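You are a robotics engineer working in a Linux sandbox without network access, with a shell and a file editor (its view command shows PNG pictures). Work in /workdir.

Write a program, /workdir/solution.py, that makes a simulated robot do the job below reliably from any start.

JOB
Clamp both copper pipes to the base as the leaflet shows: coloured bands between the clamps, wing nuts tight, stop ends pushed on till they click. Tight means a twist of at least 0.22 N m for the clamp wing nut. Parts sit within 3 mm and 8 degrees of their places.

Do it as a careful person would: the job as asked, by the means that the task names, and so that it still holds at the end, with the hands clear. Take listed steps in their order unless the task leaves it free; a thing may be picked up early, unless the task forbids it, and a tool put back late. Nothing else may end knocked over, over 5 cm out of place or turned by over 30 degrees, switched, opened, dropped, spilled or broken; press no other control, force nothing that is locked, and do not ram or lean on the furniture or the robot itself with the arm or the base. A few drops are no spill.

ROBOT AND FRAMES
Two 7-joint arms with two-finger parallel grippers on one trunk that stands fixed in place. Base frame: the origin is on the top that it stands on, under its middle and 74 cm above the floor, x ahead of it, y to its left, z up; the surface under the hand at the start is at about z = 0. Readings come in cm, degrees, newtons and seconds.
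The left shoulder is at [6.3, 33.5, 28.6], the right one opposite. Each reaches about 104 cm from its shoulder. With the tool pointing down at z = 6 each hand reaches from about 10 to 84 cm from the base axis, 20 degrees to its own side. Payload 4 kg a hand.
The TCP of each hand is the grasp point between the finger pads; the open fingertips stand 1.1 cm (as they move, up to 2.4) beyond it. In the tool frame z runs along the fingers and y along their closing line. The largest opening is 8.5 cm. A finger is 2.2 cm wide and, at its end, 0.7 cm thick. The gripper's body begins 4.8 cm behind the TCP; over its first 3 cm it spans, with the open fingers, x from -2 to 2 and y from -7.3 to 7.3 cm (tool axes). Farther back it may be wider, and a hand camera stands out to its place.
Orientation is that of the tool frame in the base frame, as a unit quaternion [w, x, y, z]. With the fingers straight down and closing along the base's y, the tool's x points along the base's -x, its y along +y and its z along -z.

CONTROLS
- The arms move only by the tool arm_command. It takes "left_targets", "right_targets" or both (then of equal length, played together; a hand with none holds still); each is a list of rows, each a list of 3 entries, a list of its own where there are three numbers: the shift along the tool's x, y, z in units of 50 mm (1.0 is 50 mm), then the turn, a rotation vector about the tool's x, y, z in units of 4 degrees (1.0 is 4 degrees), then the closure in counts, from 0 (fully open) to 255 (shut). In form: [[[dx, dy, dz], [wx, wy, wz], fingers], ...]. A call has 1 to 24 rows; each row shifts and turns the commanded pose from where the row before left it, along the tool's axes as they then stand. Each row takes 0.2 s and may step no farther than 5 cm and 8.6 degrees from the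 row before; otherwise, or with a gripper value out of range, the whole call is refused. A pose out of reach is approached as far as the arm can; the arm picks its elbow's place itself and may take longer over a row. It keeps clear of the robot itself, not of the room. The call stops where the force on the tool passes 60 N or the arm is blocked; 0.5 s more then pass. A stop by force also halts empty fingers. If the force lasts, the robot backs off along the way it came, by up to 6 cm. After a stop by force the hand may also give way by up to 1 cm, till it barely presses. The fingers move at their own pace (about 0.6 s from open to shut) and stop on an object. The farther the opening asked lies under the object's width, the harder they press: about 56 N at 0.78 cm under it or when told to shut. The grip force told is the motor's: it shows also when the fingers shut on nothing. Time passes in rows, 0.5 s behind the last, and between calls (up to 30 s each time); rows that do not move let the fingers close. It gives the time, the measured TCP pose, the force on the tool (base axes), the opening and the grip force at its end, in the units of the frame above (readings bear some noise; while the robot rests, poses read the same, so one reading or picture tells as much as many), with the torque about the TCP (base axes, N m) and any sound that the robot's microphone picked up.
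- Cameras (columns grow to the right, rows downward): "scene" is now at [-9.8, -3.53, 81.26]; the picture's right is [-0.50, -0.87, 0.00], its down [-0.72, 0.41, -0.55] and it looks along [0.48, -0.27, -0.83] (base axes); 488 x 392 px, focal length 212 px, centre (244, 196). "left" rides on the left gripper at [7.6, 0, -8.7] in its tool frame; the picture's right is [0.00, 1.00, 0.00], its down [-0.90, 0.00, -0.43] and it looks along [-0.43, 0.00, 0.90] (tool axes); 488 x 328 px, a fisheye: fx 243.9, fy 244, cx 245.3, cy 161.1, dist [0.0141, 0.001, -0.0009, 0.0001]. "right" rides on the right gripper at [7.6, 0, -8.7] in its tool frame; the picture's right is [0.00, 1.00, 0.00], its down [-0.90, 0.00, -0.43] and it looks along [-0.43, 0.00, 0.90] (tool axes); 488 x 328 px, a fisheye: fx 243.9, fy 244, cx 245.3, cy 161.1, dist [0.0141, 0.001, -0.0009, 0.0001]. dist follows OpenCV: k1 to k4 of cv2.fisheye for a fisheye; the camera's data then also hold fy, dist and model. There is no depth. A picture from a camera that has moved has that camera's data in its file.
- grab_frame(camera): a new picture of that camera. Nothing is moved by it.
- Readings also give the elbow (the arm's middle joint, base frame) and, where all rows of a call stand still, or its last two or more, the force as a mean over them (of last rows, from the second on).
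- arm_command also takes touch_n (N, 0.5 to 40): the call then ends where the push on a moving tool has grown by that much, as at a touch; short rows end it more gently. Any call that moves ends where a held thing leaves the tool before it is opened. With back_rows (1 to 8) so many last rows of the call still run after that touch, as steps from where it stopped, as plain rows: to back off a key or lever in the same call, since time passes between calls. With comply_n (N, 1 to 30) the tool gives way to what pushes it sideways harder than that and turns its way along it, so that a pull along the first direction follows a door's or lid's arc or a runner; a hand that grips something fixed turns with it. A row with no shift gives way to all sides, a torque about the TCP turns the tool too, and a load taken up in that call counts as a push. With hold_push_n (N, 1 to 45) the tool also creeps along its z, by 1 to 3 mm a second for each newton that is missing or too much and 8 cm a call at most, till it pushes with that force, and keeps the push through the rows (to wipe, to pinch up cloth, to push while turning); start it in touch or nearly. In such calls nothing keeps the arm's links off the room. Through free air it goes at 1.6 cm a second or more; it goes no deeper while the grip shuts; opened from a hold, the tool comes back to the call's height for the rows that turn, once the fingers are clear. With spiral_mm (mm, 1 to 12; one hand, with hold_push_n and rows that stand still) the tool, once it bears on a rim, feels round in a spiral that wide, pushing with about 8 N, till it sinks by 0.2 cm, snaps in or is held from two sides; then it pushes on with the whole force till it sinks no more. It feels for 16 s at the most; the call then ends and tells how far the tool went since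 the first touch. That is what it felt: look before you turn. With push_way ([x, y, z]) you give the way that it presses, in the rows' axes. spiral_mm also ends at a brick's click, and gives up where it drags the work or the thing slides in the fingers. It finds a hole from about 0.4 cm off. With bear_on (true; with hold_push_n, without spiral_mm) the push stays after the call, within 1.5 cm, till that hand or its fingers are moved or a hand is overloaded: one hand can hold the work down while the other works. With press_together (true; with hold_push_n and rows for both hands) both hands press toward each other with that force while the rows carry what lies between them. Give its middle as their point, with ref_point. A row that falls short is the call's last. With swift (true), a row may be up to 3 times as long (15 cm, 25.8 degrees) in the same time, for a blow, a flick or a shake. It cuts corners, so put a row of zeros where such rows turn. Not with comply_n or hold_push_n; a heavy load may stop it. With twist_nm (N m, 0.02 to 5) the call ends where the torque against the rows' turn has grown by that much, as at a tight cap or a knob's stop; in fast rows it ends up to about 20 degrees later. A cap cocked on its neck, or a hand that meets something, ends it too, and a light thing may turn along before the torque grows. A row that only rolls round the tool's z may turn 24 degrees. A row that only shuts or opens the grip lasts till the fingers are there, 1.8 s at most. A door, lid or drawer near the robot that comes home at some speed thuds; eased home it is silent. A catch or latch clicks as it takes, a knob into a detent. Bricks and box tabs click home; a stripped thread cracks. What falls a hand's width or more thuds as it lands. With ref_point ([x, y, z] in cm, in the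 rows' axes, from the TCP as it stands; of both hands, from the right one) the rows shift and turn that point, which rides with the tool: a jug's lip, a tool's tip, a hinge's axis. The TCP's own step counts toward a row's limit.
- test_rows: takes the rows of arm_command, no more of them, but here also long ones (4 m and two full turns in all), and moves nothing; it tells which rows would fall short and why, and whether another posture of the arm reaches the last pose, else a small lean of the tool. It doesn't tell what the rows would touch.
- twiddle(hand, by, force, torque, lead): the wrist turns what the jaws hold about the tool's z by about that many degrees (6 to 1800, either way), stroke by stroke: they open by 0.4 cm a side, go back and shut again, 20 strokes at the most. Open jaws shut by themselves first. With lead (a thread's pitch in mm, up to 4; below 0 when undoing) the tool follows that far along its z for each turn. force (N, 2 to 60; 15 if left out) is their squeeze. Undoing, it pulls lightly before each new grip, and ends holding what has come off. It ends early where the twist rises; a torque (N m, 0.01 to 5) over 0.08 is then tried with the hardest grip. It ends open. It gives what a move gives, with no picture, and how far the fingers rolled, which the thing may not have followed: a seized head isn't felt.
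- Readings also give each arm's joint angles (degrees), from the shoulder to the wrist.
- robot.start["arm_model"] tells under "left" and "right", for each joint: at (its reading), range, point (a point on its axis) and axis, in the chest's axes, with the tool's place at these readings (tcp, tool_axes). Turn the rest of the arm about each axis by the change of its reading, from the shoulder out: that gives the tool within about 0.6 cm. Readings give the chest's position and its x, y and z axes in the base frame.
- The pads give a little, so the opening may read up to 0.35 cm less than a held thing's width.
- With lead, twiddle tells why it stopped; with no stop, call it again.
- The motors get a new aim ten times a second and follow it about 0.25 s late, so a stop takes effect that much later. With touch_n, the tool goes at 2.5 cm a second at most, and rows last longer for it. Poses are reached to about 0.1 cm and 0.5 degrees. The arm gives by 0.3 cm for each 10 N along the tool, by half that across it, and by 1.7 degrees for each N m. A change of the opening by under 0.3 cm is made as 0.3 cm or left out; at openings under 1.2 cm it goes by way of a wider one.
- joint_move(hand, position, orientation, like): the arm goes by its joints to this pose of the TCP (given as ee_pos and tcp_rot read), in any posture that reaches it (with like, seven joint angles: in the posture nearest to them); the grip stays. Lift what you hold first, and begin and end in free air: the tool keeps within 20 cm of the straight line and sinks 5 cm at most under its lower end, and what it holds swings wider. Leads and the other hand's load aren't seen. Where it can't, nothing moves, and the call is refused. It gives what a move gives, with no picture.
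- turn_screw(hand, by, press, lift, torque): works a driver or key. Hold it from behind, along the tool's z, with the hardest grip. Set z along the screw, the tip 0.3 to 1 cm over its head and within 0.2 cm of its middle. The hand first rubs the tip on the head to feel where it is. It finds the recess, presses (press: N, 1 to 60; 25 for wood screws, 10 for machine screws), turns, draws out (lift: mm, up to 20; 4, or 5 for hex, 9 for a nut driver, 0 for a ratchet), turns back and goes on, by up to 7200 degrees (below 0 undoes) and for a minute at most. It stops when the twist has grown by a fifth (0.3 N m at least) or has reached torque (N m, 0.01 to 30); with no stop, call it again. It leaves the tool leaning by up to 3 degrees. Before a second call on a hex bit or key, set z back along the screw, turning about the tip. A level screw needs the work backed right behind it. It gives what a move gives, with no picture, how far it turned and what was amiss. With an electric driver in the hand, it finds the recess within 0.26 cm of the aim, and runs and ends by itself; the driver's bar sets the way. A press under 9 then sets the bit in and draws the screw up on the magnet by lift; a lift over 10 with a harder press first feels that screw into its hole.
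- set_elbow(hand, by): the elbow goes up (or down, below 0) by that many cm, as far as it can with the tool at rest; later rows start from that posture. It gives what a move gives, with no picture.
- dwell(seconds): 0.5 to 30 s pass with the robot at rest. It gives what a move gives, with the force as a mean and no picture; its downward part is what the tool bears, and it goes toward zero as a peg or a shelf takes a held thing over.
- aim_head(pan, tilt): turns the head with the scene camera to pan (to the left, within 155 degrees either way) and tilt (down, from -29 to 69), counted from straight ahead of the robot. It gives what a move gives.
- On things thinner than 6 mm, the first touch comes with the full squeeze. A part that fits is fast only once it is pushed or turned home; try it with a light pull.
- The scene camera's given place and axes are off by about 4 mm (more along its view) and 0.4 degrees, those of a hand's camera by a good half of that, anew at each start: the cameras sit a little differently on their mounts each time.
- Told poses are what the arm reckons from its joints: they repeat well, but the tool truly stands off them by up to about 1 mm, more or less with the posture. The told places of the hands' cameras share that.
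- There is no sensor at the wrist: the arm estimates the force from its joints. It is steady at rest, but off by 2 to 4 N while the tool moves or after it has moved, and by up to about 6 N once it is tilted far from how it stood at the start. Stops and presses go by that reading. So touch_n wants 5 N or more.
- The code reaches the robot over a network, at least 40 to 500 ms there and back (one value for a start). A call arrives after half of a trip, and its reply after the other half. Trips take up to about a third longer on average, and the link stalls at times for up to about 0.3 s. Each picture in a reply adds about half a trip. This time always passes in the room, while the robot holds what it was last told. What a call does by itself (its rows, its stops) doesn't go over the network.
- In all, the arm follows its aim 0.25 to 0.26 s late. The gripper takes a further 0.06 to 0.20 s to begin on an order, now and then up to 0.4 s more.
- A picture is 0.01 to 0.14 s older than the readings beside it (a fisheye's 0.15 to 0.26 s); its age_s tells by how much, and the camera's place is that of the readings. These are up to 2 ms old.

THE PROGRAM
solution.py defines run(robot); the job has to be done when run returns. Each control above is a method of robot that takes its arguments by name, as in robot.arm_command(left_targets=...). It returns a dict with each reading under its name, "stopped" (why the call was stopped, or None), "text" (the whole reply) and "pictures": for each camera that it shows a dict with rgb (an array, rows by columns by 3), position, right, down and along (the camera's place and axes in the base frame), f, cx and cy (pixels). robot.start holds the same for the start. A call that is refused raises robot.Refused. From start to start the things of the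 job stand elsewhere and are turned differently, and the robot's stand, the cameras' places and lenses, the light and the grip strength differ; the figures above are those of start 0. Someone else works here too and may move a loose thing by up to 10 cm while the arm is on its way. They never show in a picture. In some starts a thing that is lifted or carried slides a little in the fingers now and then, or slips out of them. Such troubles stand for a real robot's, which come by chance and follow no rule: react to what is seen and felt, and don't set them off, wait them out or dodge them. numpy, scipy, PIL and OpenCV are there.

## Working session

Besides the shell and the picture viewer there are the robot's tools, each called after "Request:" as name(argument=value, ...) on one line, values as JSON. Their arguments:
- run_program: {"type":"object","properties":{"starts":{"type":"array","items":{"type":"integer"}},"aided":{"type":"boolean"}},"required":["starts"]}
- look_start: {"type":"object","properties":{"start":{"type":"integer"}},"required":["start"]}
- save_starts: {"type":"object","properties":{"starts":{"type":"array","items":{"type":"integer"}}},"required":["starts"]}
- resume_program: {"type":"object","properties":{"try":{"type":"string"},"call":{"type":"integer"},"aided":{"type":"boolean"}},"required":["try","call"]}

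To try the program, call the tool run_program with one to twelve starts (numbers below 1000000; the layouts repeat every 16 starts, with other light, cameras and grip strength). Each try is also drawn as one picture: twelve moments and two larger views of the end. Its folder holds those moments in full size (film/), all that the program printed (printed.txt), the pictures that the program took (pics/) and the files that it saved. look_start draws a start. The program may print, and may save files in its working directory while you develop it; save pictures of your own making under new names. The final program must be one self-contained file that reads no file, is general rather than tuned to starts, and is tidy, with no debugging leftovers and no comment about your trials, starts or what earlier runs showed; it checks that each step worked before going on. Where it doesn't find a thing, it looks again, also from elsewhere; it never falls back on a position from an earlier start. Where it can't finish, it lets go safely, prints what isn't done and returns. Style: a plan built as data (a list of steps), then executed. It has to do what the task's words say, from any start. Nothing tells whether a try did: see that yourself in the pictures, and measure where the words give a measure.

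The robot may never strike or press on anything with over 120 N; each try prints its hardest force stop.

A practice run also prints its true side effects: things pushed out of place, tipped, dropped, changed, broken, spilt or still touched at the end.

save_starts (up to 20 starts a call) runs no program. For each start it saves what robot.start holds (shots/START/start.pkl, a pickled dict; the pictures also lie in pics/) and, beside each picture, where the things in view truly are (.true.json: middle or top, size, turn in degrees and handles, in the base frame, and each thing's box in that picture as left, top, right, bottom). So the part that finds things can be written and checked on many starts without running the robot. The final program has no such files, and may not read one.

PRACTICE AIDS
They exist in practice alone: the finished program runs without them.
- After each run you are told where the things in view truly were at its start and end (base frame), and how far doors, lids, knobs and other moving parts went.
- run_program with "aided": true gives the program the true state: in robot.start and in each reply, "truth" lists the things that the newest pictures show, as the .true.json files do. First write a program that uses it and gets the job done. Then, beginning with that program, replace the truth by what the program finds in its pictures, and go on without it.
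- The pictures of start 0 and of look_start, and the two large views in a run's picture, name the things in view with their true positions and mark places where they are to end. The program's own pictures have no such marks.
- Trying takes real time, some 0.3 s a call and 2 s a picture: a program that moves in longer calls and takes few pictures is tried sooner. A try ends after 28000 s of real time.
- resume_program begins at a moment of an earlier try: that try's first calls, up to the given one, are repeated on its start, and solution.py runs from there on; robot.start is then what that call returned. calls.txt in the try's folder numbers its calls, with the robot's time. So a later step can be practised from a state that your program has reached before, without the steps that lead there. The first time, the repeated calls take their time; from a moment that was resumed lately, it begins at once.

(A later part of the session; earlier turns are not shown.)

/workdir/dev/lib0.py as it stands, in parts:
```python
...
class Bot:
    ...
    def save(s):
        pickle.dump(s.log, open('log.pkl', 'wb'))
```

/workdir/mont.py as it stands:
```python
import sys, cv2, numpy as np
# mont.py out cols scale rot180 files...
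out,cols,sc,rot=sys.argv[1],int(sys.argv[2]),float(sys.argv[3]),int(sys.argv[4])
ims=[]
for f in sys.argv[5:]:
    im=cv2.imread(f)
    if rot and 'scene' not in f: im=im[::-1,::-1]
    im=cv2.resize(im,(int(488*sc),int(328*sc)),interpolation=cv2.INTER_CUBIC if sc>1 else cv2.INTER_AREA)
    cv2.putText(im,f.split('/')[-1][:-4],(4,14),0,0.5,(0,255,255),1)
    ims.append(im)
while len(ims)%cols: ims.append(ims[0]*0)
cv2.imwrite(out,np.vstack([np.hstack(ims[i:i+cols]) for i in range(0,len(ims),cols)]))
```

```bash
cd /workdir; head -42 runs/004_start0/printed.txt | cut -c1-150; grep -n STOP runs/004_start0/printed.txt | cut -c1-200; python3 mont.py v/a.png 4 1 1 $(ls runs/004_start0/pics/*left.png | tail -20)
```

```text
left t 1.8 err [-0.14  0.01 -0.06] 0.26 F [0.3, 1.9, 0.6] open 8.52 0.2 [44.8, 35.5, -17.9, 79.0, 11.3, 67.2, 116.0]
[0, 0, 0] [35.97, -9.99, 20.0] [0.0, 0.0, 1.0, 0.0] 2.6
[0, 0, 0] [35.97, -9.99, 19.99] [0.0, 0.0, 1.0, 0.0] 3.5
[0.03, 0, 0] [35.97, -9.99, 19.99] [0.0, 0.0, 1.0, 0.0] 4.3
[0.03, 0, 0] [35.97, -9.99, 19.99] [0.0, 0.0, 1.0, 0.0] 5.1
[0.03, 0, 0] [35.97, -9.99, 19.99] [0.0, 0.0, 1.0, 0.0] 6.0
[0.1, 0, 0] [35.81, -10.01, 19.98] [0.0, 0.0, 1.0, 0.0] 6.8
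[-0.03, 0, 0] [35.82, -10.01, 19.98] [0.0, 0.0, 1.0, 0.0] 7.6
[-0.03, 0, 0] [35.82, -10.01, 19.98] [0.0, 0.0, 1.0, 0.0] 8.4
[-0.1, 0, 0] [35.97, -9.97, 19.94] [0.0, 0.0, 1.0, 0.0] 9.3
[0, 0.05, 0] [35.96, -9.98, 19.96] [0.0, 0.0, 1.0, 0.0] 10.1
[0, 0.05, 0] [35.96, -9.98, 19.96] [0.0, 0.0, 1.0, 0.0] 10.9
[0, -0.1, 0] [35.96, -9.98, 19.95] [0.0, 0.0, 1.0, 0.0] 11.8
[0, 0, 0.05] [35.96, -9.98, 19.96] [0.0, 0.0, 1.0, 0.0] 12.6
[0, 0, -0.05] [35.96, -9.98, 19.96] [0.0, 0.0, 1.0, 0.0] 13.4
[35.96, -9.98, 19.95] [0.0, 0.0, 1.0, 0.0]
left t 15.9 err [ 0.03 -0.03  0.07] 0.11 F [0.3, 1.5, 0.3] open 8.52 0.0 [44.5, 35.5, -18.0, 78.7, 11.2, 67.4, 116.3]
left t 16.7 err [ 0.    0.   -0.08] 0.0 F [-0.3, 0.8, 0.8] open 8.52 0.1 [44.5, 35.6, -18.0, 78.9, 11.2, 67.2, 116.3]
left t 17.6 err [ 0.   -0.01  0.04] 0.0 F [-0.1, 1.1, 0.4] open 8.52 0.1 [44.5, 35.5, -18.0, 78.8, 11.2, 67.3, 116.3]
left t 18.4 err [ 0.   -0.01  0.04] 0.0 F [-0.1, 1.1, 0.4] open 8.52 0.1 [44.5, 35.5, -18.0, 78.8, 11.2, 67.3, 116.3]
left t 19.2 err [ 0.   -0.01  0.04] 0.0 F [-0.1, 1.2, 0.5] open 8.52 0.1 [44.5, 35.5, -18.0, 78.8, 11.2, 67.3, 116.3]
30 7.51 0.1 20.5
60 6.53 0.0 21.5
90 5.53 0.1 22.5
120 4.52 0.0 23.6
150 3.52 0.2 24.8
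180 2.52 0.2 26.0
200 1.84 0.0 27.1
220 1.12 0.0 28.1
235 0.68 0.0 29.1
255 0.0 45.2 30.1
0 8.52 0.0 31.8
left t 33.2 err [-0.07 -0.05 -0.05] 0.23 F [-0.2, 1.6, 0.0] open 8.52 0.2 [54.3, 46.4, -15.4, 71.6, 12.5, 63.7, 109.3]
left t 35.8 err [-0.02  0.08  0.01] 0.27 F [-1.7, 0.0, 0.1] open 8.52 0.1 [61.8, 44.8, -0.4, 72.6, 0.4, 62.4, 57.9]
left t 38.2 err [0.1  0.01 0.  ] 0.3 F [-0.7, 1.4, 1.2] open 8.52 0.1 [69.4, 45.3, 14.7, 72.6, -11.8, 63.5, 6.1]
left t 40.6 err [-0.11 -0.04  0.03] 0.16 F [0.1, -0.4, 1.9] open 8.52 0.1 [77.0, 46.9, 29.4, 73.1, -23.3, 65.8, -46.0]
left t 43.1 err [-0.03 -0.03 -0.04] 0.28 F [-0.7, -0.4, 2.3] open 8.52 0.0 [83.4, 50.1, 43.4, 73.2, -34.0, 69.6, -99.1]
left t 45.5 err [ 0.03 -0.01 -0.01] 0.36 F [-0.4, 0.3, 0.4] open 8.52 0.0 [88.3, 54.1, 56.2, 73.9, -44.5, 74.2, -152.0]
left t 48.9 err [ 0.07 -0.01  0.08] 0.27 F [1.2, 0.0, 0.2] open 8.52 0.0 [78.6, 47.8, 33.3, 72.6, -26.2, 67.3, -63.8]
left t 52.2 err [ 0.04  0.   -0.13] 0.22 F [-0.8, 0.0, 0.9] open 8.52 0.0 [67.0, 45.2, 9.7, 72.5, -7.6, 63.1, 23.6]
left t 55.4 err [0.02 0.07 0.03] 0.4 F [0.1, 0.7, 1.6] open 8.52 0.0 [54.0, 46.0, -15.6, 72.2, 12.6, 63.2, 109.1]
left t 56.2 err [-0.02 -0.01 -0.01] 0.16 F [0.1, 0.7, 1.7] open 8.52 0.0 [54.0, 46.0, -15.5, 72.2, 12.6, 63.2, 109.0]
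```

View /workdir/v/a.png

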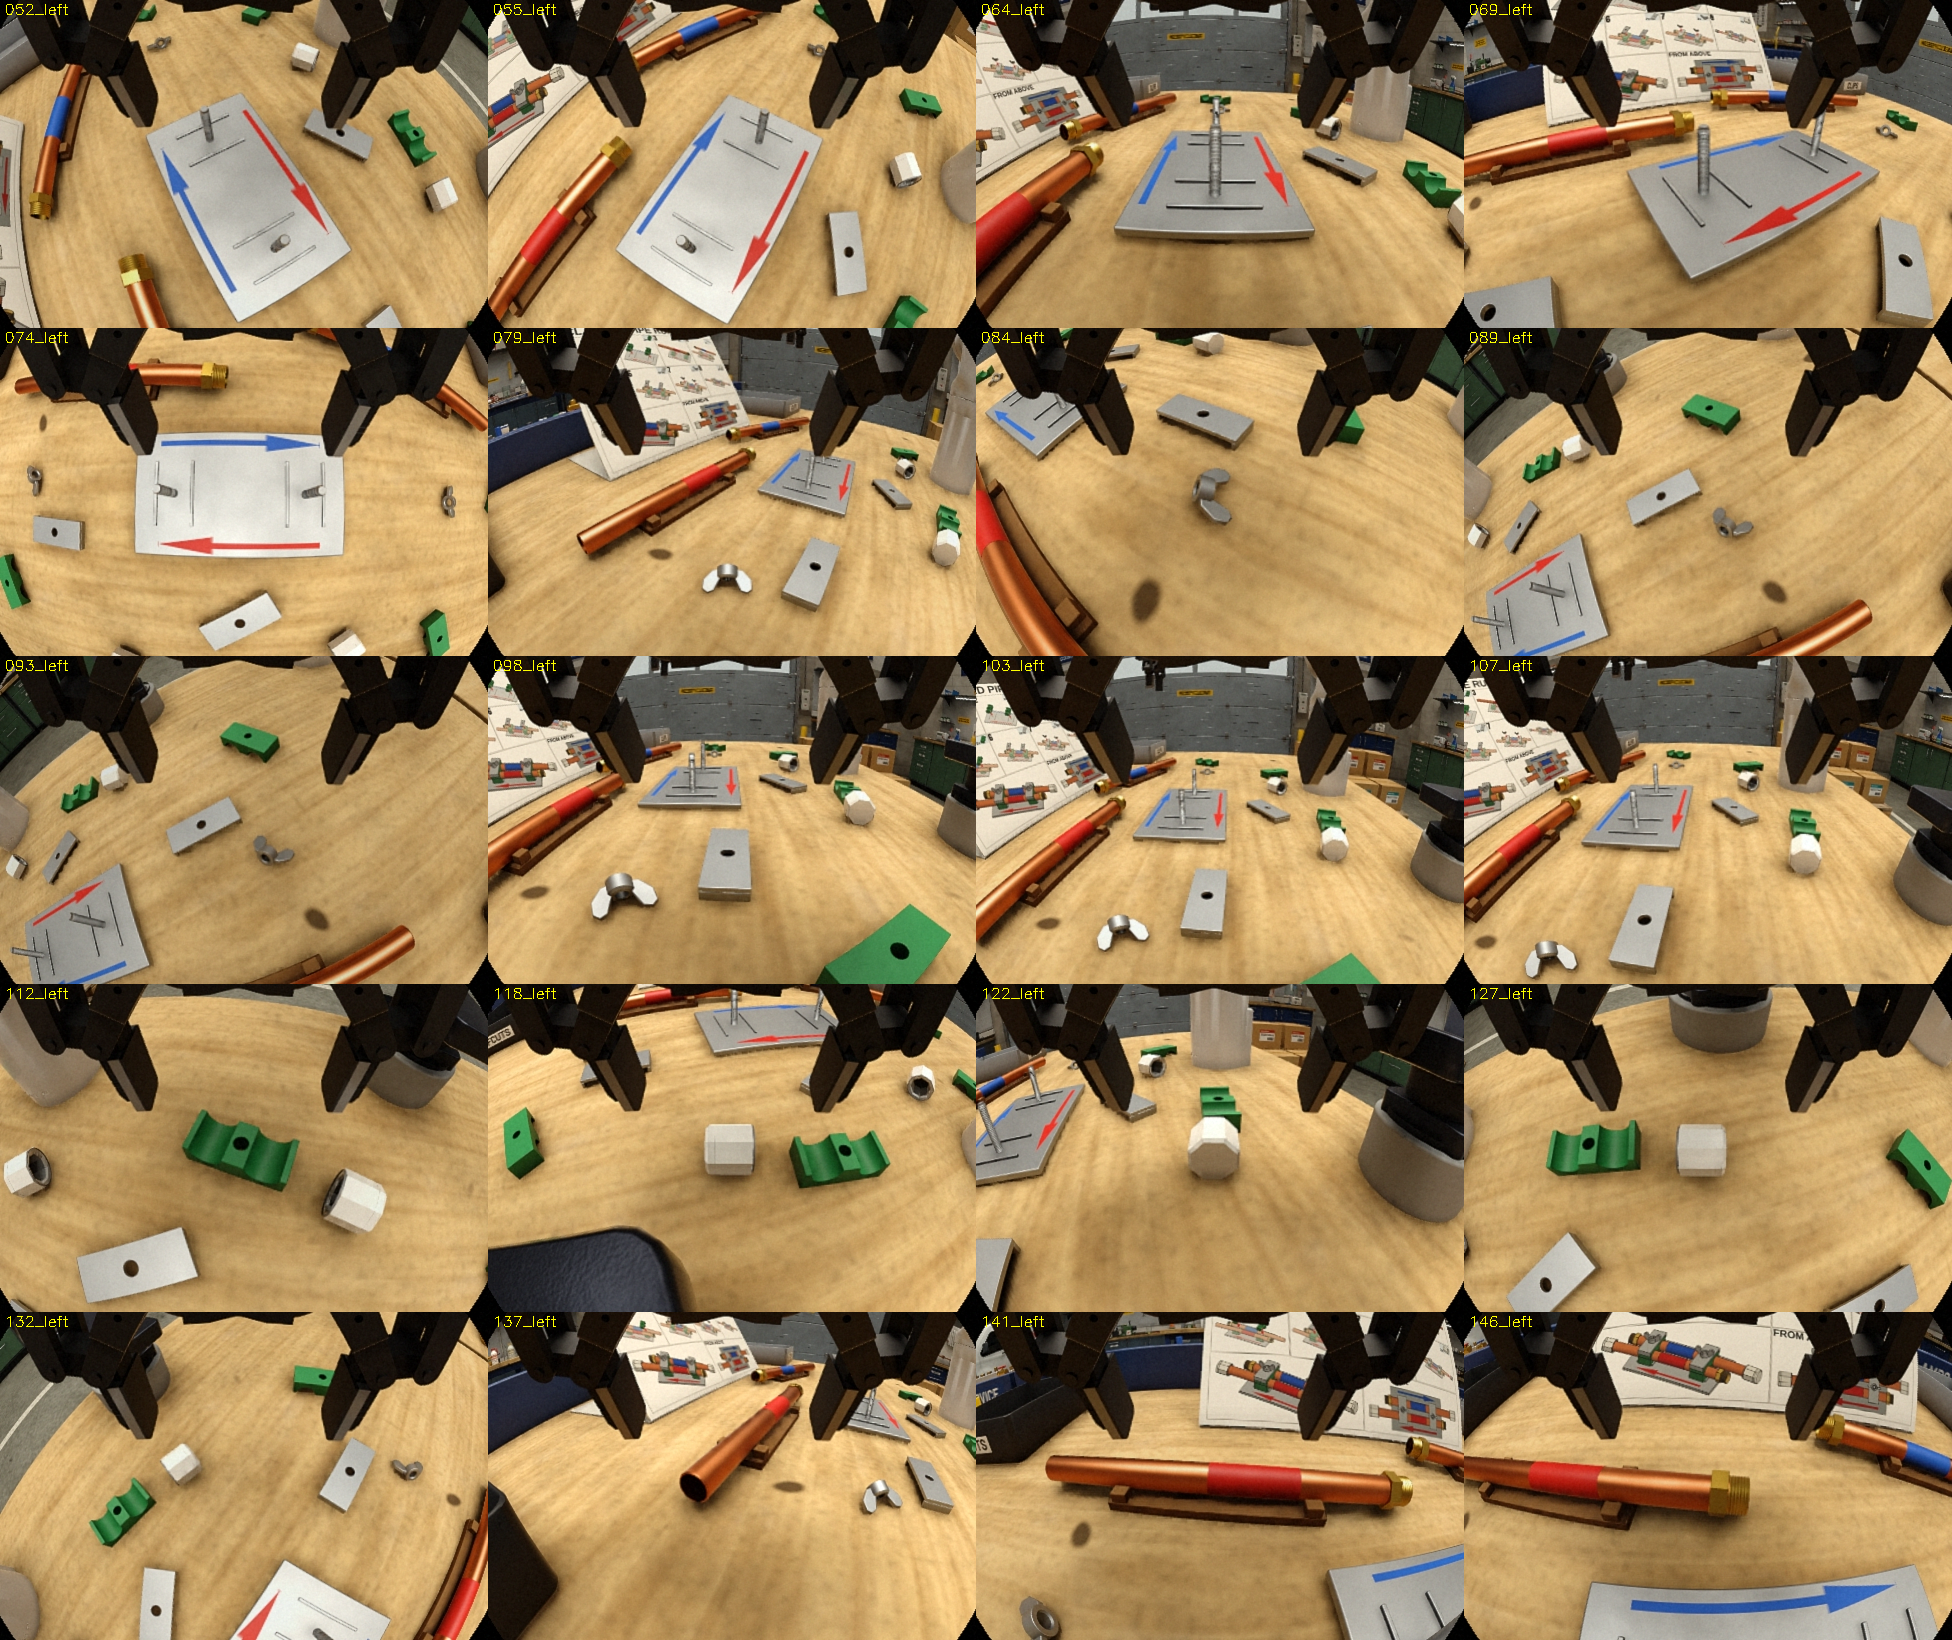

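```bash
cd /workdir; sed -n '43,100p' runs/004_start0/printed.txt | awk '{print}' | sed 's/F \[.*open//' | cut -c1-150; python3 - <<'E'
import pickle, numpy as np
for s in (0,1,5,12):
    st=pickle.load(open(f'shots/{s}/start.pkl','rb'))
    for h in ('left','right'):
        m=st['arm_model'][h]; P=np.array(m['point']); print(s,h,P[0],m['axis'][0],np.round(np.linalg.norm(np.diff(np.vstack([P,m['tcp']]),axis=0),axis=1),2))
E
```

```text
left t 59.5 err [-0.04 -0.06  0.01] 0.26  8.52 0.1 [4.5, 41.4, -49.8, 122.7, 57.3, 0.3, 174.6]
left t 60.5 err [-0.01 -0.01 -0.  ] 0.4  8.52 0.0 [20.0, 41.9, -25.8, 124.8, 60.0, -17.3, 171.9]
left t 62.0 err [ 0.03 -0.02  0.04] 0.44  8.52 0.1 [3.1, 42.6, -52.0, 122.5, 74.8, 1.8, 157.2]
left t 64.5 err [ 0.03  0.03 -0.03] 0.2  8.52 0.0 [107.0, 34.3, 45.0, 122.5, -6.1, 4.5, 143.0]
left t 65.7 err [-0.04  0.02 -0.04] 0.24  8.52 0.1 [102.7, 40.8, 39.2, 124.1, -6.7, -3.6, 140.3]
left t 67.0 err [-0.01 -0.03  0.  ] 0.28  8.52 0.0 [107.0, 34.2, 44.9, 122.4, -4.0, 4.8, 140.9]
left t 69.3 err [ 0.05  0.11 -0.04] 0.38  8.52 0.0 [58.6, 57.8, 20.5, 51.2, -32.6, 90.0, 139.8]
left t 70.2 err [-0.04 -0.12  0.08] 0.25  8.52 0.1 [58.7, 58.5, 20.2, 51.3, -32.5, 89.3, 140.2]
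left t 71.2 err [0.06 0.01 0.  ] 0.16  8.52 0.1 [58.5, 58.1, 20.1, 50.5, -32.2, 90.3, 139.7]
left t 77.2 err [ 0.01 -0.02  0.17] 0.3  8.52 0.0 [-26.1, 52.4, -86.5, 145.2, 109.7, 42.6, 101.2]
left t 78.0 err [ 0.07 -0.    7.96] 0.44  8.52 0.0 [-26.1, 52.3, -86.4, 145.1, 109.7, 42.6, 101.2]
left t 79.1 err [0. 0. 0.] 0.1  8.52 0.1 [-26.1, 52.3, -86.4, 145.1, 109.7, 42.6, 101.2]
left t 83.2 err [ 0.06 -0.05  0.02] 0.22  8.52 0.1 [33.5, 26.9, -2.9, 109.3, 169.3, -48.6, 121.2]
left t 84.5 err [-0.01  0.07 -0.06] 0.35  8.52 0.0 [39.9, 35.3, 6.1, 113.8, 158.8, -37.4, 133.2]
left t 85.7 err [ 0.   -0.06  0.05] 0.16  8.52 0.2 [42.1, 26.4, 8.8, 110.0, 162.9, -49.4, 128.0]
left t 88.0 err [-1.88 -1.16  0.12] 121.77  8.52 0.1 [17.0, 27.5, -20.8, 111.4, 175.4, -43.9, 175.3]
left t 88.8 err [-1.88 -1.15  7.36] 121.97  8.52 0.0 [17.0, 27.5, -20.7, 111.4, 175.3, -44.0, 175.3]
left t 89.9 err [0. 0. 0.] 0.0  8.52 0.1 [17.0, 27.5, -20.7, 111.4, 175.3, -44.0, 175.3]
left t 90.7 err [8.5  4.52 0.11] 156.64  8.52 0.0 [17.2, 27.5, -20.7, 111.4, 175.3, -43.9, 175.1]
left t 91.5 err [8.39 4.35 7.29] 156.22  8.52 0.1 [16.9, 27.7, -21.1, 111.3, 175.0, -43.9, 175.9]
left t 92.6 err [ 0.    0.01 -0.01] 0.0  8.52 0.0 [16.8, 27.7, -21.1, 111.3, 175.0, -43.9, 175.9]
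left t 96.4 err [-0.01  0.01  0.02] 0.23  8.52 0.0 [-2.2, 25.8, -27.2, 142.6, 85.7, -25.1, 159.9]
left t 98.7 err [ 0.08 -0.03  2.92] 0.48  8.52 0.1 [25.6, 34.0, 9.0, 145.0, 75.3, -44.1, 175.3]
left t 100.0 err [0.   0.   0.05] 0.15  8.52 0.1 [24.4, 22.8, 6.8, 142.9, 89.7, -39.9, 156.5]
left t 101.7 err [ 7.98 -8.34 -0.02] 21.74  8.52 0.0 [-3.4, 25.1, -28.0, 145.0, 81.1, -24.9, 163.0]
left t 102.9 err [ 7.92 -8.25  7.14] 21.63  8.52 0.0 [-12.9, 28.5, -40.9, 144.9, 76.3, -18.1, 167.6]
left t 103.9 err [-0.01  0.   -0.04] 0.0  8.52 0.1 [-12.9, 28.5, -40.9, 144.9, 76.4, -18.1, 167.6]
left t 105.3 err [13.9  15.07  0.12] 8.31  8.52 0.0 [-9.0, 28.5, -46.5, 144.9, 61.4, -13.4, 175.0]
left t 106.3 err [12.63 13.25  6.22] 7.35  8.52 0.1 [3.5, 26.5, -37.9, 145.0, 55.9, -16.4, 175.8]
left t 107.3 err [ 0.01  0.   -0.1 ] 0.15  8.52 0.1 [2.8, 25.7, -38.6, 144.7, 59.7, -16.0, 171.7]
left t 111.5 err [ 0.01 -0.01  0.1 ] 0.4  8.52 0.1 [94.6, 32.9, 17.0, 97.5, 168.3, -51.6, 97.0]
left t 112.5 err [ 0.04 -0.07 -0.03] 0.17  8.52 0.1 [99.4, 40.2, 24.8, 101.2, 156.7, -43.7, 107.5]
left t 113.9 err [-0.05  0.03  0.03] 0.0  8.52 0.1 [101.2, 34.1, 27.4, 98.0, 160.9, -52.5, 104.0]
left t 118.6 err [-0.06 -0.01 -0.03] 0.37  8.52 0.0 [133.8, 42.6, 75.8, 117.3, 134.8, -51.3, -19.0]
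left t 120.1 err [ 0.05  0.09 -0.01] 0.17  8.52 0.1 [123.7, 41.6, 57.3, 120.3, 134.9, -37.3, -21.7]
left t 121.3 err [-0.06 -0.04  0.04] 0.11  8.52 0.0 [129.8, 36.4, 66.2, 117.1, 143.8, -45.6, -27.8]
left t 124.6 err [ 0.04 -0.01  0.01] 0.22  8.52 0.0 [22.1, 25.5, -45.5, 136.7, 134.6, -4.4, 90.6]
left t 125.7 err [-0.06  0.01 -0.04] 0.13  8.52 0.0 [20.8, 44.3, -52.4, 140.1, 138.3, 16.7, 92.2]
left t 126.9 err [0.   0.01 0.08] 0.49  8.52 0.1 [24.4, 24.2, -43.0, 136.5, 131.5, -5.6, 92.8]
left t 129.9 err [ 0.08 -0.11 -0.1 ] 0.18  8.52 0.1 [83.9, 25.2, 7.7, 111.3, 175.4, -43.8, 123.5]
left t 131.0 err [-0.02  0.06  0.03] 0.58  8.52 0.0 [89.9, 32.0, 16.4, 115.3, 164.2, -34.8, 133.8]
left t 132.2 err [-0.08  0.    0.03] 0.28  8.52 0.0 [94.8, 25.6, 22.6, 112.2, 165.8, -44.7, 132.5]
left t 134.1 err [-24.8   -2.55  -0.1 ] 123.29  8.52 0.1 [61.6, 25.2, -3.1, 111.3, 175.4, -40.6, 175.5]
left t 135.0 err [-24.82  -2.55  -0.11] 123.29  8.52 0.0 [61.7, 25.2, -3.1, 111.3, 175.3, -40.6, 175.5]
left t 136.0 err [0.   0.   0.01] 0.0  8.52 0.0 [61.7, 25.2, -3.0, 111.3, 175.3, -40.6, 175.5]
left t 140.8 err [-0.    0.12 -0.06] 0.57  8.52 0.1 [23.4, 25.4, 17.1, 124.5, 111.0, -35.8, 120.4]
left t 142.0 err [-0.07  0.04  0.05] 0.26  8.52 0.0 [19.3, 33.8, 11.8, 126.5, 95.8, -32.2, 138.1]
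left t 143.2 err [-0.05  0.02  0.1 ] 0.19  8.52 0.0 [22.5, 25.0, 15.6, 124.1, 113.1, -35.4, 118.6]
left t 145.7 err [-0.   -0.04 -0.07] 0.34  8.52 0.1 [64.2, 31.0, 7.7, 111.4, 46.4, 29.6, 82.5]
left t 146.7 err [-0.01  0.14 -0.08] 0.4  8.52 0.0 [69.5, 37.9, 14.9, 114.3, 54.3, 20.7, 71.1]
left t 147.9 err [ 0.04 -0.11  0.09] 0.11  8.52 0.0 [64.4, 30.7, 7.6, 111.9, 48.3, 29.6, 80.7]
left t 149.5 err [-0.02 -0.03 -0.01] 0.14  8.52 0.0 [55.4, 42.9, -6.7, 81.2, 29.0, 49.4, 102.3]
left t 150.6 err [-0.01  0.01  0.03] 0.14  8.52 0.0 [56.4, 47.3, -5.1, 83.7, 31.4, 43.0, 98.5]
left t 151.9 err [ 0.01 -0.02  0.06] 0.0  8.52 0.1 [55.0, 42.9, -7.6, 81.0, 29.7, 49.9, 101.9]
left t 154.2 err [-0.09  0.03 -0.08] 0.26  8.52 0.0 [18.5, 34.0, -17.8, 125.7, 25.5, 23.6, 123.1]
touch 0 [35.01, 14.98, 1.1] [0.2, 1.3, 1.0] 8.52 stopped in row 17 (left hand): the force on the tool changed by as much as was asked; the commanded p
left t 159.7 err [ 0.    0.03 -0.03] 0.16  5.2 0.1 [17.9, 34.1, -18.6, 125.5, 26.2, 23.9, 122.5]
touch 100 [35.02, 15.02, 2.05] [0.3, 1.9, 1.4] 5.2 stopped in row 12 (left hand): the force on the tool changed by as much as was asked; the commanded
0 left [  6.    33.   -12.83] [0.0, 0.0, -1.0] [12.84 21.05 21.04 20.85 10.6  16.74 14.21]
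0 right [  6.   -33.   -12.83] [0.0, 0.0, 1.0] [12.84 21.05 21.05 20.85 10.6  16.74 14.21]
1 left [  6.    33.   -12.83] [0.0, 0.0, -1.0] [12.84 21.05 21.04 20.85 10.6  16.75 14.2 ]
1 right [  6.   -33.   -12.83] [0.0, 0.0, 1.0] [12.84 21.05 21.05 20.86 10.59 16.75 14.2 ]
5 left [  6.    33.   -12.83] [0.0, 0.0, -1.0] [12.84 21.05 21.04 20.86 10.59 16.74 14.21]
5 right [  6.   -33.   -12.83] [0.0, 0.0, 1.0] [12.84 21.05 21.05 20.85 10.6  16.74 14.21]
12 left [  6.    33.   -12.83] [0.0, 0.0, -1.0] [12.84 21.05 21.04 20.85 10.59 16.75 14.2 ]
12 right [  6.   -33.   -12.83] [0.0, 0.0, 1.0] [12.84 21.05 21.05 20.85 10.59 16.74 14.21]
```

```bash
cd /workdir; cat > dev/t_rect.py <<'E'
import pickle, numpy as np, cv2
L=pickle.load(open('runs/004_start0/log.pkl','rb'))
def proj(p,X):
    R=np.array([p['right'],p['down'],p['along']]); Y=(X-p['position'])@R.T
    r=np.hypot(Y[...,0],Y[...,1])+1e-9; th=np.arctan2(r,Y[...,2]); k=p['dist']
    d=th*(1+k[0]*th**2+k[1]*th**4+k[2]*th**6+k[3]*th**8)/r
    return np.stack([p['f']*d*Y[...,0]+p['cx'],p['fy']*d*Y[...,1]+p['cy']],-1)
def rect(p,o,a,b,na,nb,s):
    A,B=np.meshgrid((np.arange(int(2*na*s))+.5)/s-na,(np.arange(int(2*nb*s))+.5)/s-nb)
    uv=proj(p,np.array(o)+A[...,None]*np.array(a)+B[...,None]*np.array(b)).astype(np.float32)
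    im=cv2.remap(p['rgb'],uv[...,0],uv[...,1],cv2.INTER_CUBIC)[...,::-1].copy()
    for i in range(-int(na),int(na)+1):
        for j in range(-int(nb),int(nb)+1):
            cv2.circle(im,(int((i+na)*s),int((j+nb)*s)),2 if i and j else 3,(255,0,255),-1)
    return im
if __name__=='__main__':
    for i,l in enumerate(L): print(i,l[0],l[2]['position'],end=' | ')
    a=rect(L[11][2],[33,-18,.6],[0,-1,0],[-1,0,0],11,7,45)
    b=rect(L[9][2],[33,-12,3],[-1,0,0],[0,0,-1],7,4,70)
    b=np.pad(b,((0,70),(0,0),(0,0)))
    cv2.imwrite('v/a.png',np.hstack([a,b]))
E
python3 dev/t_rect.py
```

```text
0 fing120 [28.52 -9.98 28.76] | 1 fing255 [28.52 -9.98 28.75] | 2 fing0 [28.52 -9.97 28.75] | 3 roll [ 25.45 -18.05  21.65] | 4 roll [ 29.34 -24.55  21.82] | 5 roll [ 37.05 -24.49  21.77] | 6 roll [ 40.57 -18.01  21.8 ] | 7 roll [ 36.86 -11.51  21.77] | 8 roll [ 29.4  -11.39  21.71] | 9 obl [33.13  2.51  9.62] | 10 obl [21.02 -5.03 10.85] | 11 obl [ 31.67 -18.06  23.  ] | 12 obl [28.16 17.99 16.06] | 13 obl [42.14 11.11 12.8 ] | 14 obl [42.92  4.8  21.25] | 15 obl [42.79  4.47 21.24] | 16 obl [28.82 16.71 10.17] | 17 obl [27.47 17.59 14.9 ] | 18 obl [24.59 13.51 14.93] | 19 obl [ 18.97 -12.16  15.43] | 20 obl [ 5.88 -3.14 14.61] | 21 obl [18.47  6.74 10.56] | 22 obl [21.33 -7.75 16.02] | 23 obl [ 26.51 -10.58  22.06] | 24 obl [41.1  22.42 11.09] | 25 obl [31.64 -1.91 11.43] | 26 obl [ 34.27 -14.    13.22] | 
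```

View /workdir/v/a.png

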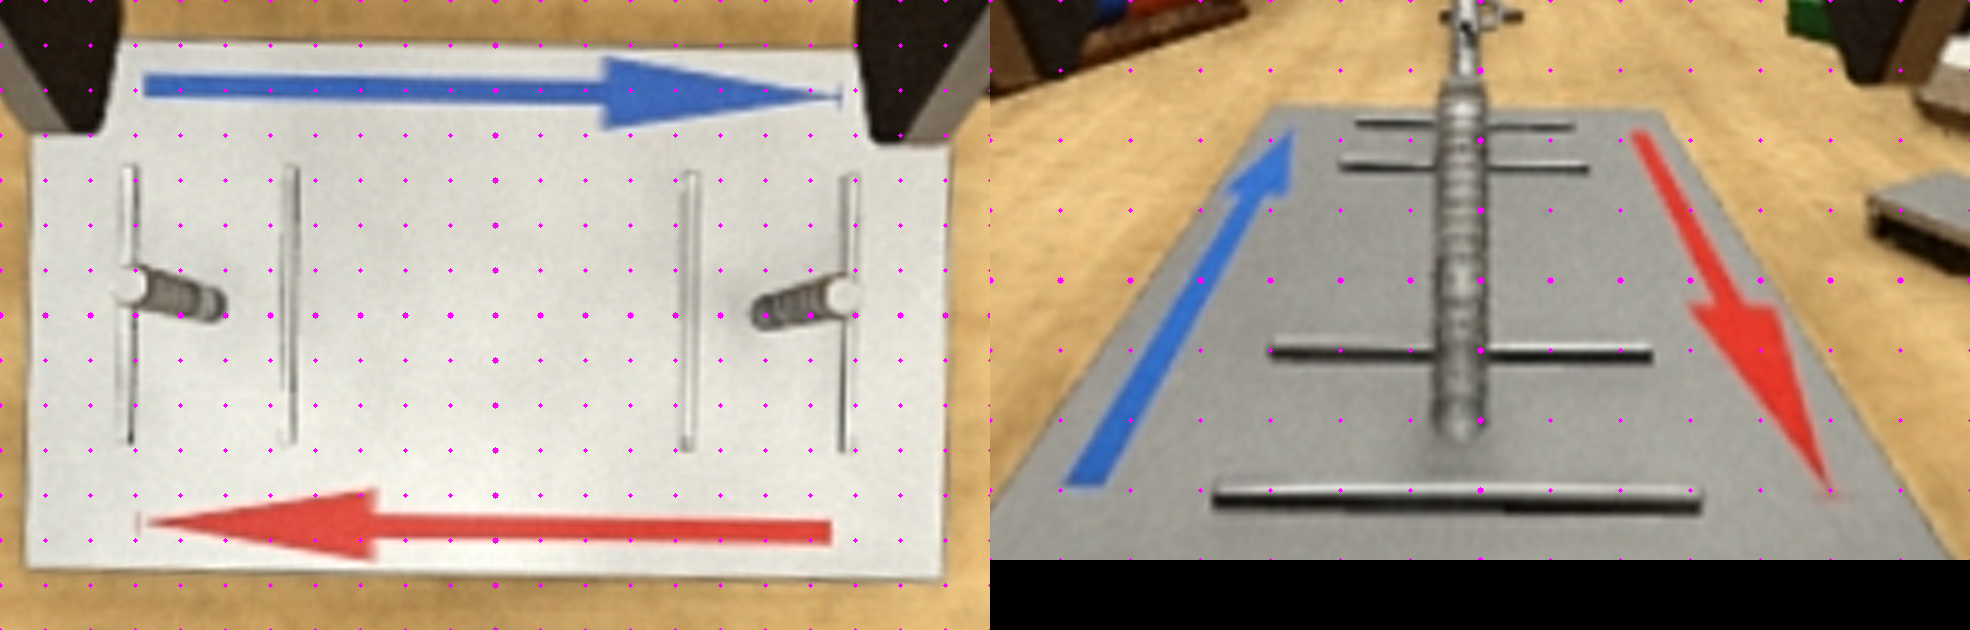

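```bash
cd /workdir; python3 - <<'E'
import pickle, numpy as np, cv2
L=pickle.load(open('runs/004_start0/log.pkl','rb'))
im=L[11][2]['rgb'][::-1,::-1]
print(im[150,130:143].T); print(im[210:232,260].T)
im=L[19][2]['rgb'][::-1,::-1]
print(im[185:200,250].T); print(im[155,228:254].T)
ims=[]
for s in range(16):
    for h in ('left','right'):
        if h=='left' and s%2 or h=='right' and s%2==0: ims.append(cv2.imread(f'shots/{s}/pics/000_{h}.png')[::-1,::-1])
cv2.imwrite('v/a.png',np.vstack([np.hstack(ims[i:i+4]) for i in range(0,16,4)]))
E
```

```text
[[193 190 185 183 176 166 189 225 222 221 217 213 216]
 [154 150 144 143 142 144 179 221 219 218 216 213 214]
 [ 92  89  87  87  91 106 157 210 212 211 209 205 208]]
[[238 235 238 240 251 243 213 209 219 216 199 251 255 243 240 240 243 241
  224 183 140 167]
 [235 236 238 236 230 188 115  78  74  75  90 187 229 236 237 238 240 240
  220 171 116 134]
 [224 223 228 227 220 177 103  65  61  63  78 176 219 226 227 228 230 229
  206 147  80  86]]
[[ 20  23  23  22  26  26  30  26  23  23  31  41  72 111 126]
 [ 78  82  84  84  88  87  83  69  57  48  45  44  62  90  96]
 [ 29  33  35  36  38  37  35  27  21  13  13  11  25  49  52]]
[[ 14  13  30  51  61  57  34   3   0   0   0   0   0   0   0   0   0   0
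    9  28  54  56  55  53  56  57]
 [ 67  67  87 109 117 106  72  29   9   7   3   2   6   8   6   8   6  10
   35  67 104 114 114 114 114 110]
 [ 23  21  39  61  70  64  38   6   0   0   0   0   0   1   0   0   0   0
   10  34  62  65  63  63  64  63]]
```

View /workdir/v/a.png

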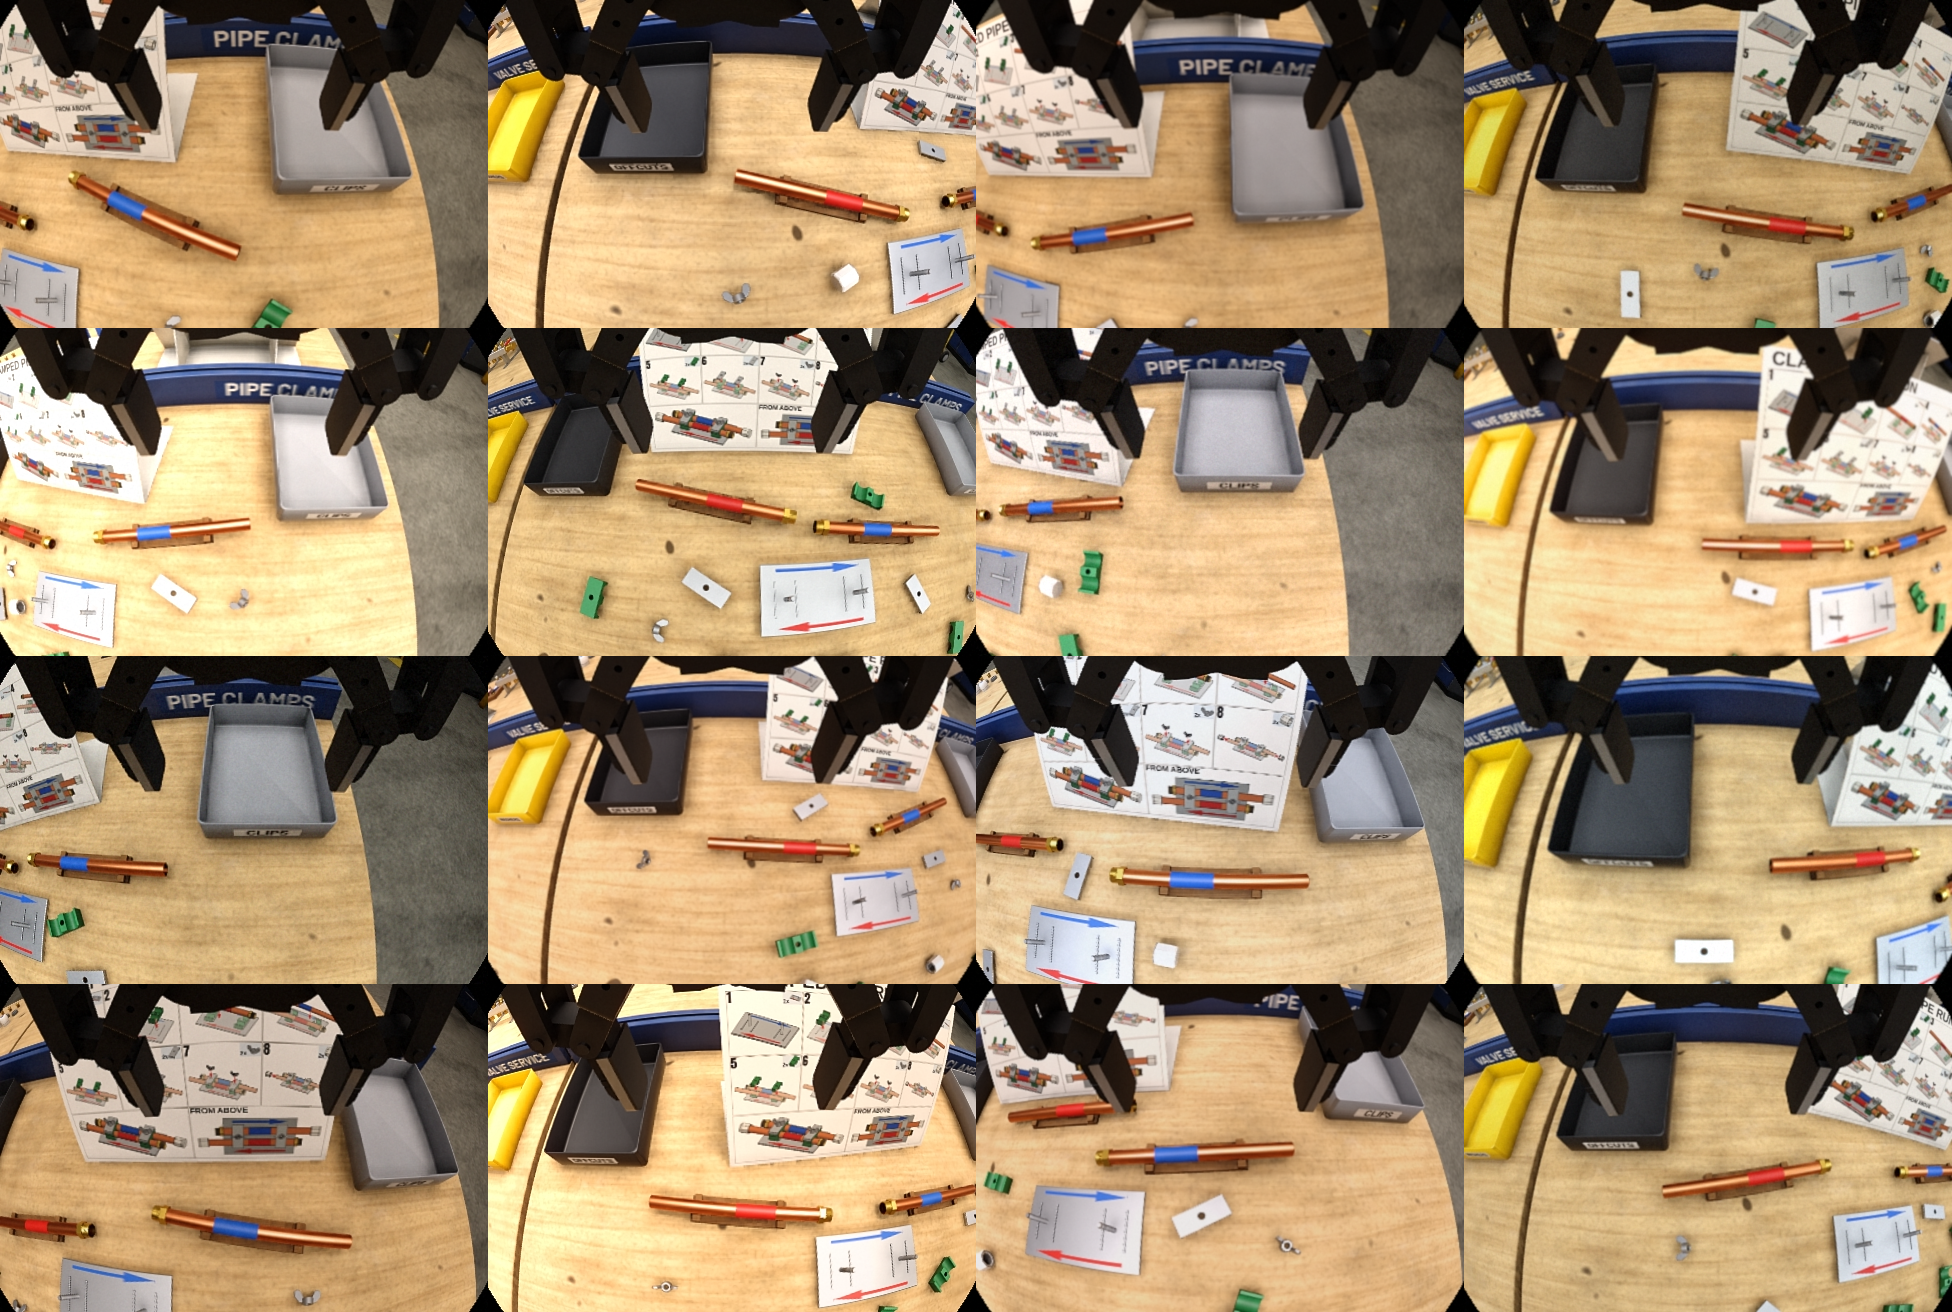

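```bash
cd /workdir; cat > dev/vis0.py <<'E'
import numpy as np, cv2, pickle
from scipy.spatial.transform import Rotation as Rot
from scipy.optimize import least_squares
from scipy.ndimage import map_coordinates
def rv(v): return Rot.from_rotvec(np.radians(v)).as_matrix()
def rz(d): return rv([0,0,d])
class View:
    def __init__(s,p):
        s.pic=p; s.img=p['rgb'].astype(np.float32); s.R0=np.array([p['right'],p['down'],p['along']]); 
        u,_,vt=np.linalg.svd(s.R0); s.R0=u@vt
        s.p0=np.array(p['position']); s.set(np.zeros(6))
    def set(s,m,e=np.zeros(6)):
        s.R=rv(m[3:])@s.R0@rv(e[3:]).T; s.p=s.p0+s.R0.T@m[:3]+e[:3]; return s
    def proj(s,X):
        p=s.pic; Y=(X-s.p)@s.R.T
        r=np.hypot(Y[...,0],Y[...,1])+1e-9; th=np.arctan2(r,Y[...,2]); k=p['dist']
        d=th*(1+k[0]*th**2+k[1]*th**4+k[2]*th**6+k[3]*th**8)/r
        return np.stack([p['f']*d*Y[...,0]+p['cx'],p['fy']*d*Y[...,1]+p['cy']],-1)
    def rays(s,uv):
        p=s.pic; x=(uv[...,0]-p['cx'])/p['f']; y=(uv[...,1]-p['cy'])/p['fy']; r=np.hypot(x,y)+1e-9; th=r.copy(); k=p['dist']
        for _ in range(5): th=r/(1+k[0]*th**2+k[1]*th**4+k[2]*th**6+k[3]*th**8)
        return np.stack([np.sin(th)*x/r,np.sin(th)*y/r,np.cos(th)],-1)@s.R
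    def edges(s,X,T,rng):
        uv=s.proj(X); t=s.proj(X+.01*T)-uv; t/=np.linalg.norm(t,axis=1,keepdims=True)+1e-12
        n=np.stack([-t[:,1],t[:,0]],1); o=np.arange(-rng-1,rng+1.01,.25)
        S=(uv[:,None,None]+o[None,:,None,None]*n[:,None,None]+np.array([-1,0,1.])[None,None,:,None]*t[:,None,None]).astype(np.float32)
        I=cv2.remap(s.img,S[...,0].reshape(len(X),-1),S[...,1].reshape(len(X),-1),cv2.INTER_CUBIC).reshape(len(X),len(o),3,3).mean(2)
        g=np.linalg.norm(I[:,4:]-I[:,:-4],axis=2); oo=o[2:-2]
        pk=(g[:,1:-1]>=g[:,:-2])&(g[:,1:-1]>g[:,2:])
        sc=g[:,1:-1]*pk*np.exp(-.5*(oo[1:-1]/rng)**2); k=sc.argmax(1)+1; i=np.arange(len(X))
        a,b,c=g[i,k-1],g[i,k],g[i,k+1]; d=oo[k]+.25*.5*(a-c)/np.minimum(a-2*b+c,-1e-6)
        ok=(sc.max(1)>10)&(uv[:,0]>4)&(uv[:,0]<483)&(uv[:,1]>4)&(uv[:,1]<323)&(I.max(2).min(1)>(45 if s.nodark else -1))
        return uv+d[:,None]*n,n,ok
    nodark=True
def seg(a,b,n,m=.08):
    a=np.array(a,float);b=np.array(b,float); f=np.linspace(m,1-m,n)[:,None]
    return a+f*(b-a),np.tile((b-a)/np.linalg.norm(b-a),(n,1))
def cat(L): return np.vstack([l[0] for l in L]),np.vstack([l[1] for l in L])
def draw(v,X,sc=4,pad=12,col=(255,0,255),box=None):
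    uv=v.proj(X); lo=np.maximum(uv.min(0)-pad,0).astype(int); hi=np.minimum(uv.max(0)+pad,[488,328]).astype(int)
    if box: c=(uv.min(0)+uv.max(0))/2; lo=(c-np.array(box)/2).astype(int); hi=lo+np.array(box)
    im=cv2.warpAffine(v.pic['rgb'][...,::-1].copy(),np.array([[sc,0,-lo[0]*sc],[0,sc,-lo[1]*sc]],float),tuple(int(a) for a in (hi-lo)*sc),flags=cv2.INTER_CUBIC)
    for q in (uv-lo)*sc: cv2.circle(im,(int(q[0]*16),int(q[1]*16)),16,col,-1,cv2.LINE_AA,4)
    return im[::-1,::-1]
E
cat > dev/t_cal.py <<'E'
import sys; sys.path.insert(0,'dev')
from vis0 import *
L=pickle.load(open('runs/004_start0/log.pkl','rb')); L3=pickle.load(open('runs/003_start0/log.pkl','rb'))
V=[View(L[i][2]) for i in (2,3,4,5,6,7,8,9,10,11)]+[View(L3[i][2]) for i in (12,13,14)]
def model(g):
    zt,ax,tail,w,hb,hw,tip,za=g; S=[]
    for s in (1,-1):
        S+=[seg([s*(ax+e*w),s*tail,za],[s*(ax+e*w),-s*hb,za],14) for e in(1,-1)]
        S+=[seg([s*(ax+e*hw),-s*hb,za],[s*ax,-s*tip,za],8,.2) for e in(1,-1)]
        S+=[seg([s*(ax-w),s*tail,za],[s*(ax+w),s*tail,za],2,.4)]
        S+=[seg([s*(ax+e*w),-s*hb,za],[s*(ax+e*hw),-s*hb,za],2,.4) for e in(1,-1)]
        S+=[seg([s*5.8,-10,zt],[s*5.8,10,zt],20),seg([-5.8,s*10,zt],[5.8,s*10,zt],12)]
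    return cat(S)
n=len(V)
x=np.r_[.6,4.7,7.55,.25,2.5,.8,7.7,.6,np.zeros(6),np.zeros(6*n)]
x[13]=0.0
def world(x):
    X,T=model(x[:8]); return X+[33,-18,0],T
for it,rng in enumerate((7,5,4,3,2,1.5,1.5)):
    X,T=world(x); M=[]
    for i,v in enumerate(V):
        v.set(x[8:14],x[14+6*i:20+6*i]); M.append(v.edges(X,T,rng))
    def res(y):
        X,T=world(y); r=[]
        for i,v in enumerate(V):
            v.set(y[8:14],y[14+6*i:20+6*i]); q,nn,ok=M[i]; d=((v.proj(X)-q)*nn).sum(1)[ok]/(.12*rng)
            r.append(np.sign(d)*np.sqrt(2*np.log1p(d*d/2)))
        e=y[14:].reshape(-1,6)
        return np.concatenate(r+[(e[:,:3]/.05).ravel(),(e[:,3:]/.08).ravel(),(y[:8]-x[:8])/(.3 if it>1 else .003)])
    s=least_squares(res,x,max_nfev=12); x=s.x
    print(rng,np.round(x[:8],3),np.round(x[8:14],3),np.round(np.median(np.abs(s.fun))*.12*rng,3))
print(np.round(x[14:].reshape(-1,6),3))
X,T=world(x)
for i,v in enumerate(V): v.set(x[8:14],x[14+6*i:20+6*i])
cv2.imwrite('v/a.png',np.hstack([draw(V[i],X,3,box=(280,180)) for i in (9,7)]))
np.save('dev/cal0.npy',x)
E
time python3 dev/t_cal.py
```

```text
7 [0.593 4.727 7.551 0.243 2.496 0.796 7.699 0.608] [-0.045 -0.293  0.374  0.306  0.301  0.428] 0.423
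5 [0.582 4.754 7.552 0.249 2.489 0.79  7.698 0.619] [-0.075 -0.303  0.356  0.318  0.239  0.489] 0.22
4 [0.708 4.764 7.563 0.253 2.427 0.799 7.499 0.812] [-0.091 -0.228  0.201  0.332  0.19   0.521] 0.167
3 [0.714 4.765 7.564 0.253 2.42  0.8   7.498 0.815] [-0.088 -0.226  0.195  0.334  0.195  0.523] 0.156
2 [0.709 4.767 7.563 0.253 2.42  0.801 7.499 0.808] [-0.089 -0.228  0.197  0.334  0.191  0.523] 0.146
1.5 [0.702 4.768 7.562 0.253 2.418 0.801 7.497 0.802] [-0.089 -0.239  0.2    0.356  0.19   0.524] 0.137
1.5 [0.703 4.768 7.562 0.253 2.416 0.801 7.495 0.804] [-0.091 -0.236  0.198  0.349  0.184  0.522] 0.134
[[-0.04   0.087  0.127  0.058 -0.006 -0.015]
 [-0.099  0.116 -0.089  0.097  0.02  -0.082]
 [-0.128  0.185 -0.014 -0.003  0.013 -0.124]
 [-0.132  0.069  0.028 -0.096  0.241 -0.218]
 [-0.013  0.055 -0.046  0.166  0.155  0.051]
 [-0.105 -0.056 -0.011  0.192  0.212  0.145]
 [-0.147 -0.105  0.054  0.042 -0.049  0.137]
 [-0.099 -0.008  0.03   0.232  0.101 -0.059]
 [-0.048 -0.06  -0.073  0.185 -0.1    0.091]
 [-0.013  0.043  0.04  -0.035  0.014  0.305]
 [-0.068 -0.002 -0.006 -0.003 -0.024 -0.062]
 [-0.054  0.008 -0.022  0.115 -0.067  0.002]
 [-0.039 -0.061 -0.018 -0.115 -0.062 -0.079]]
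real	0m9.843s
user	0m17.442s
sys	0m0.191s
```

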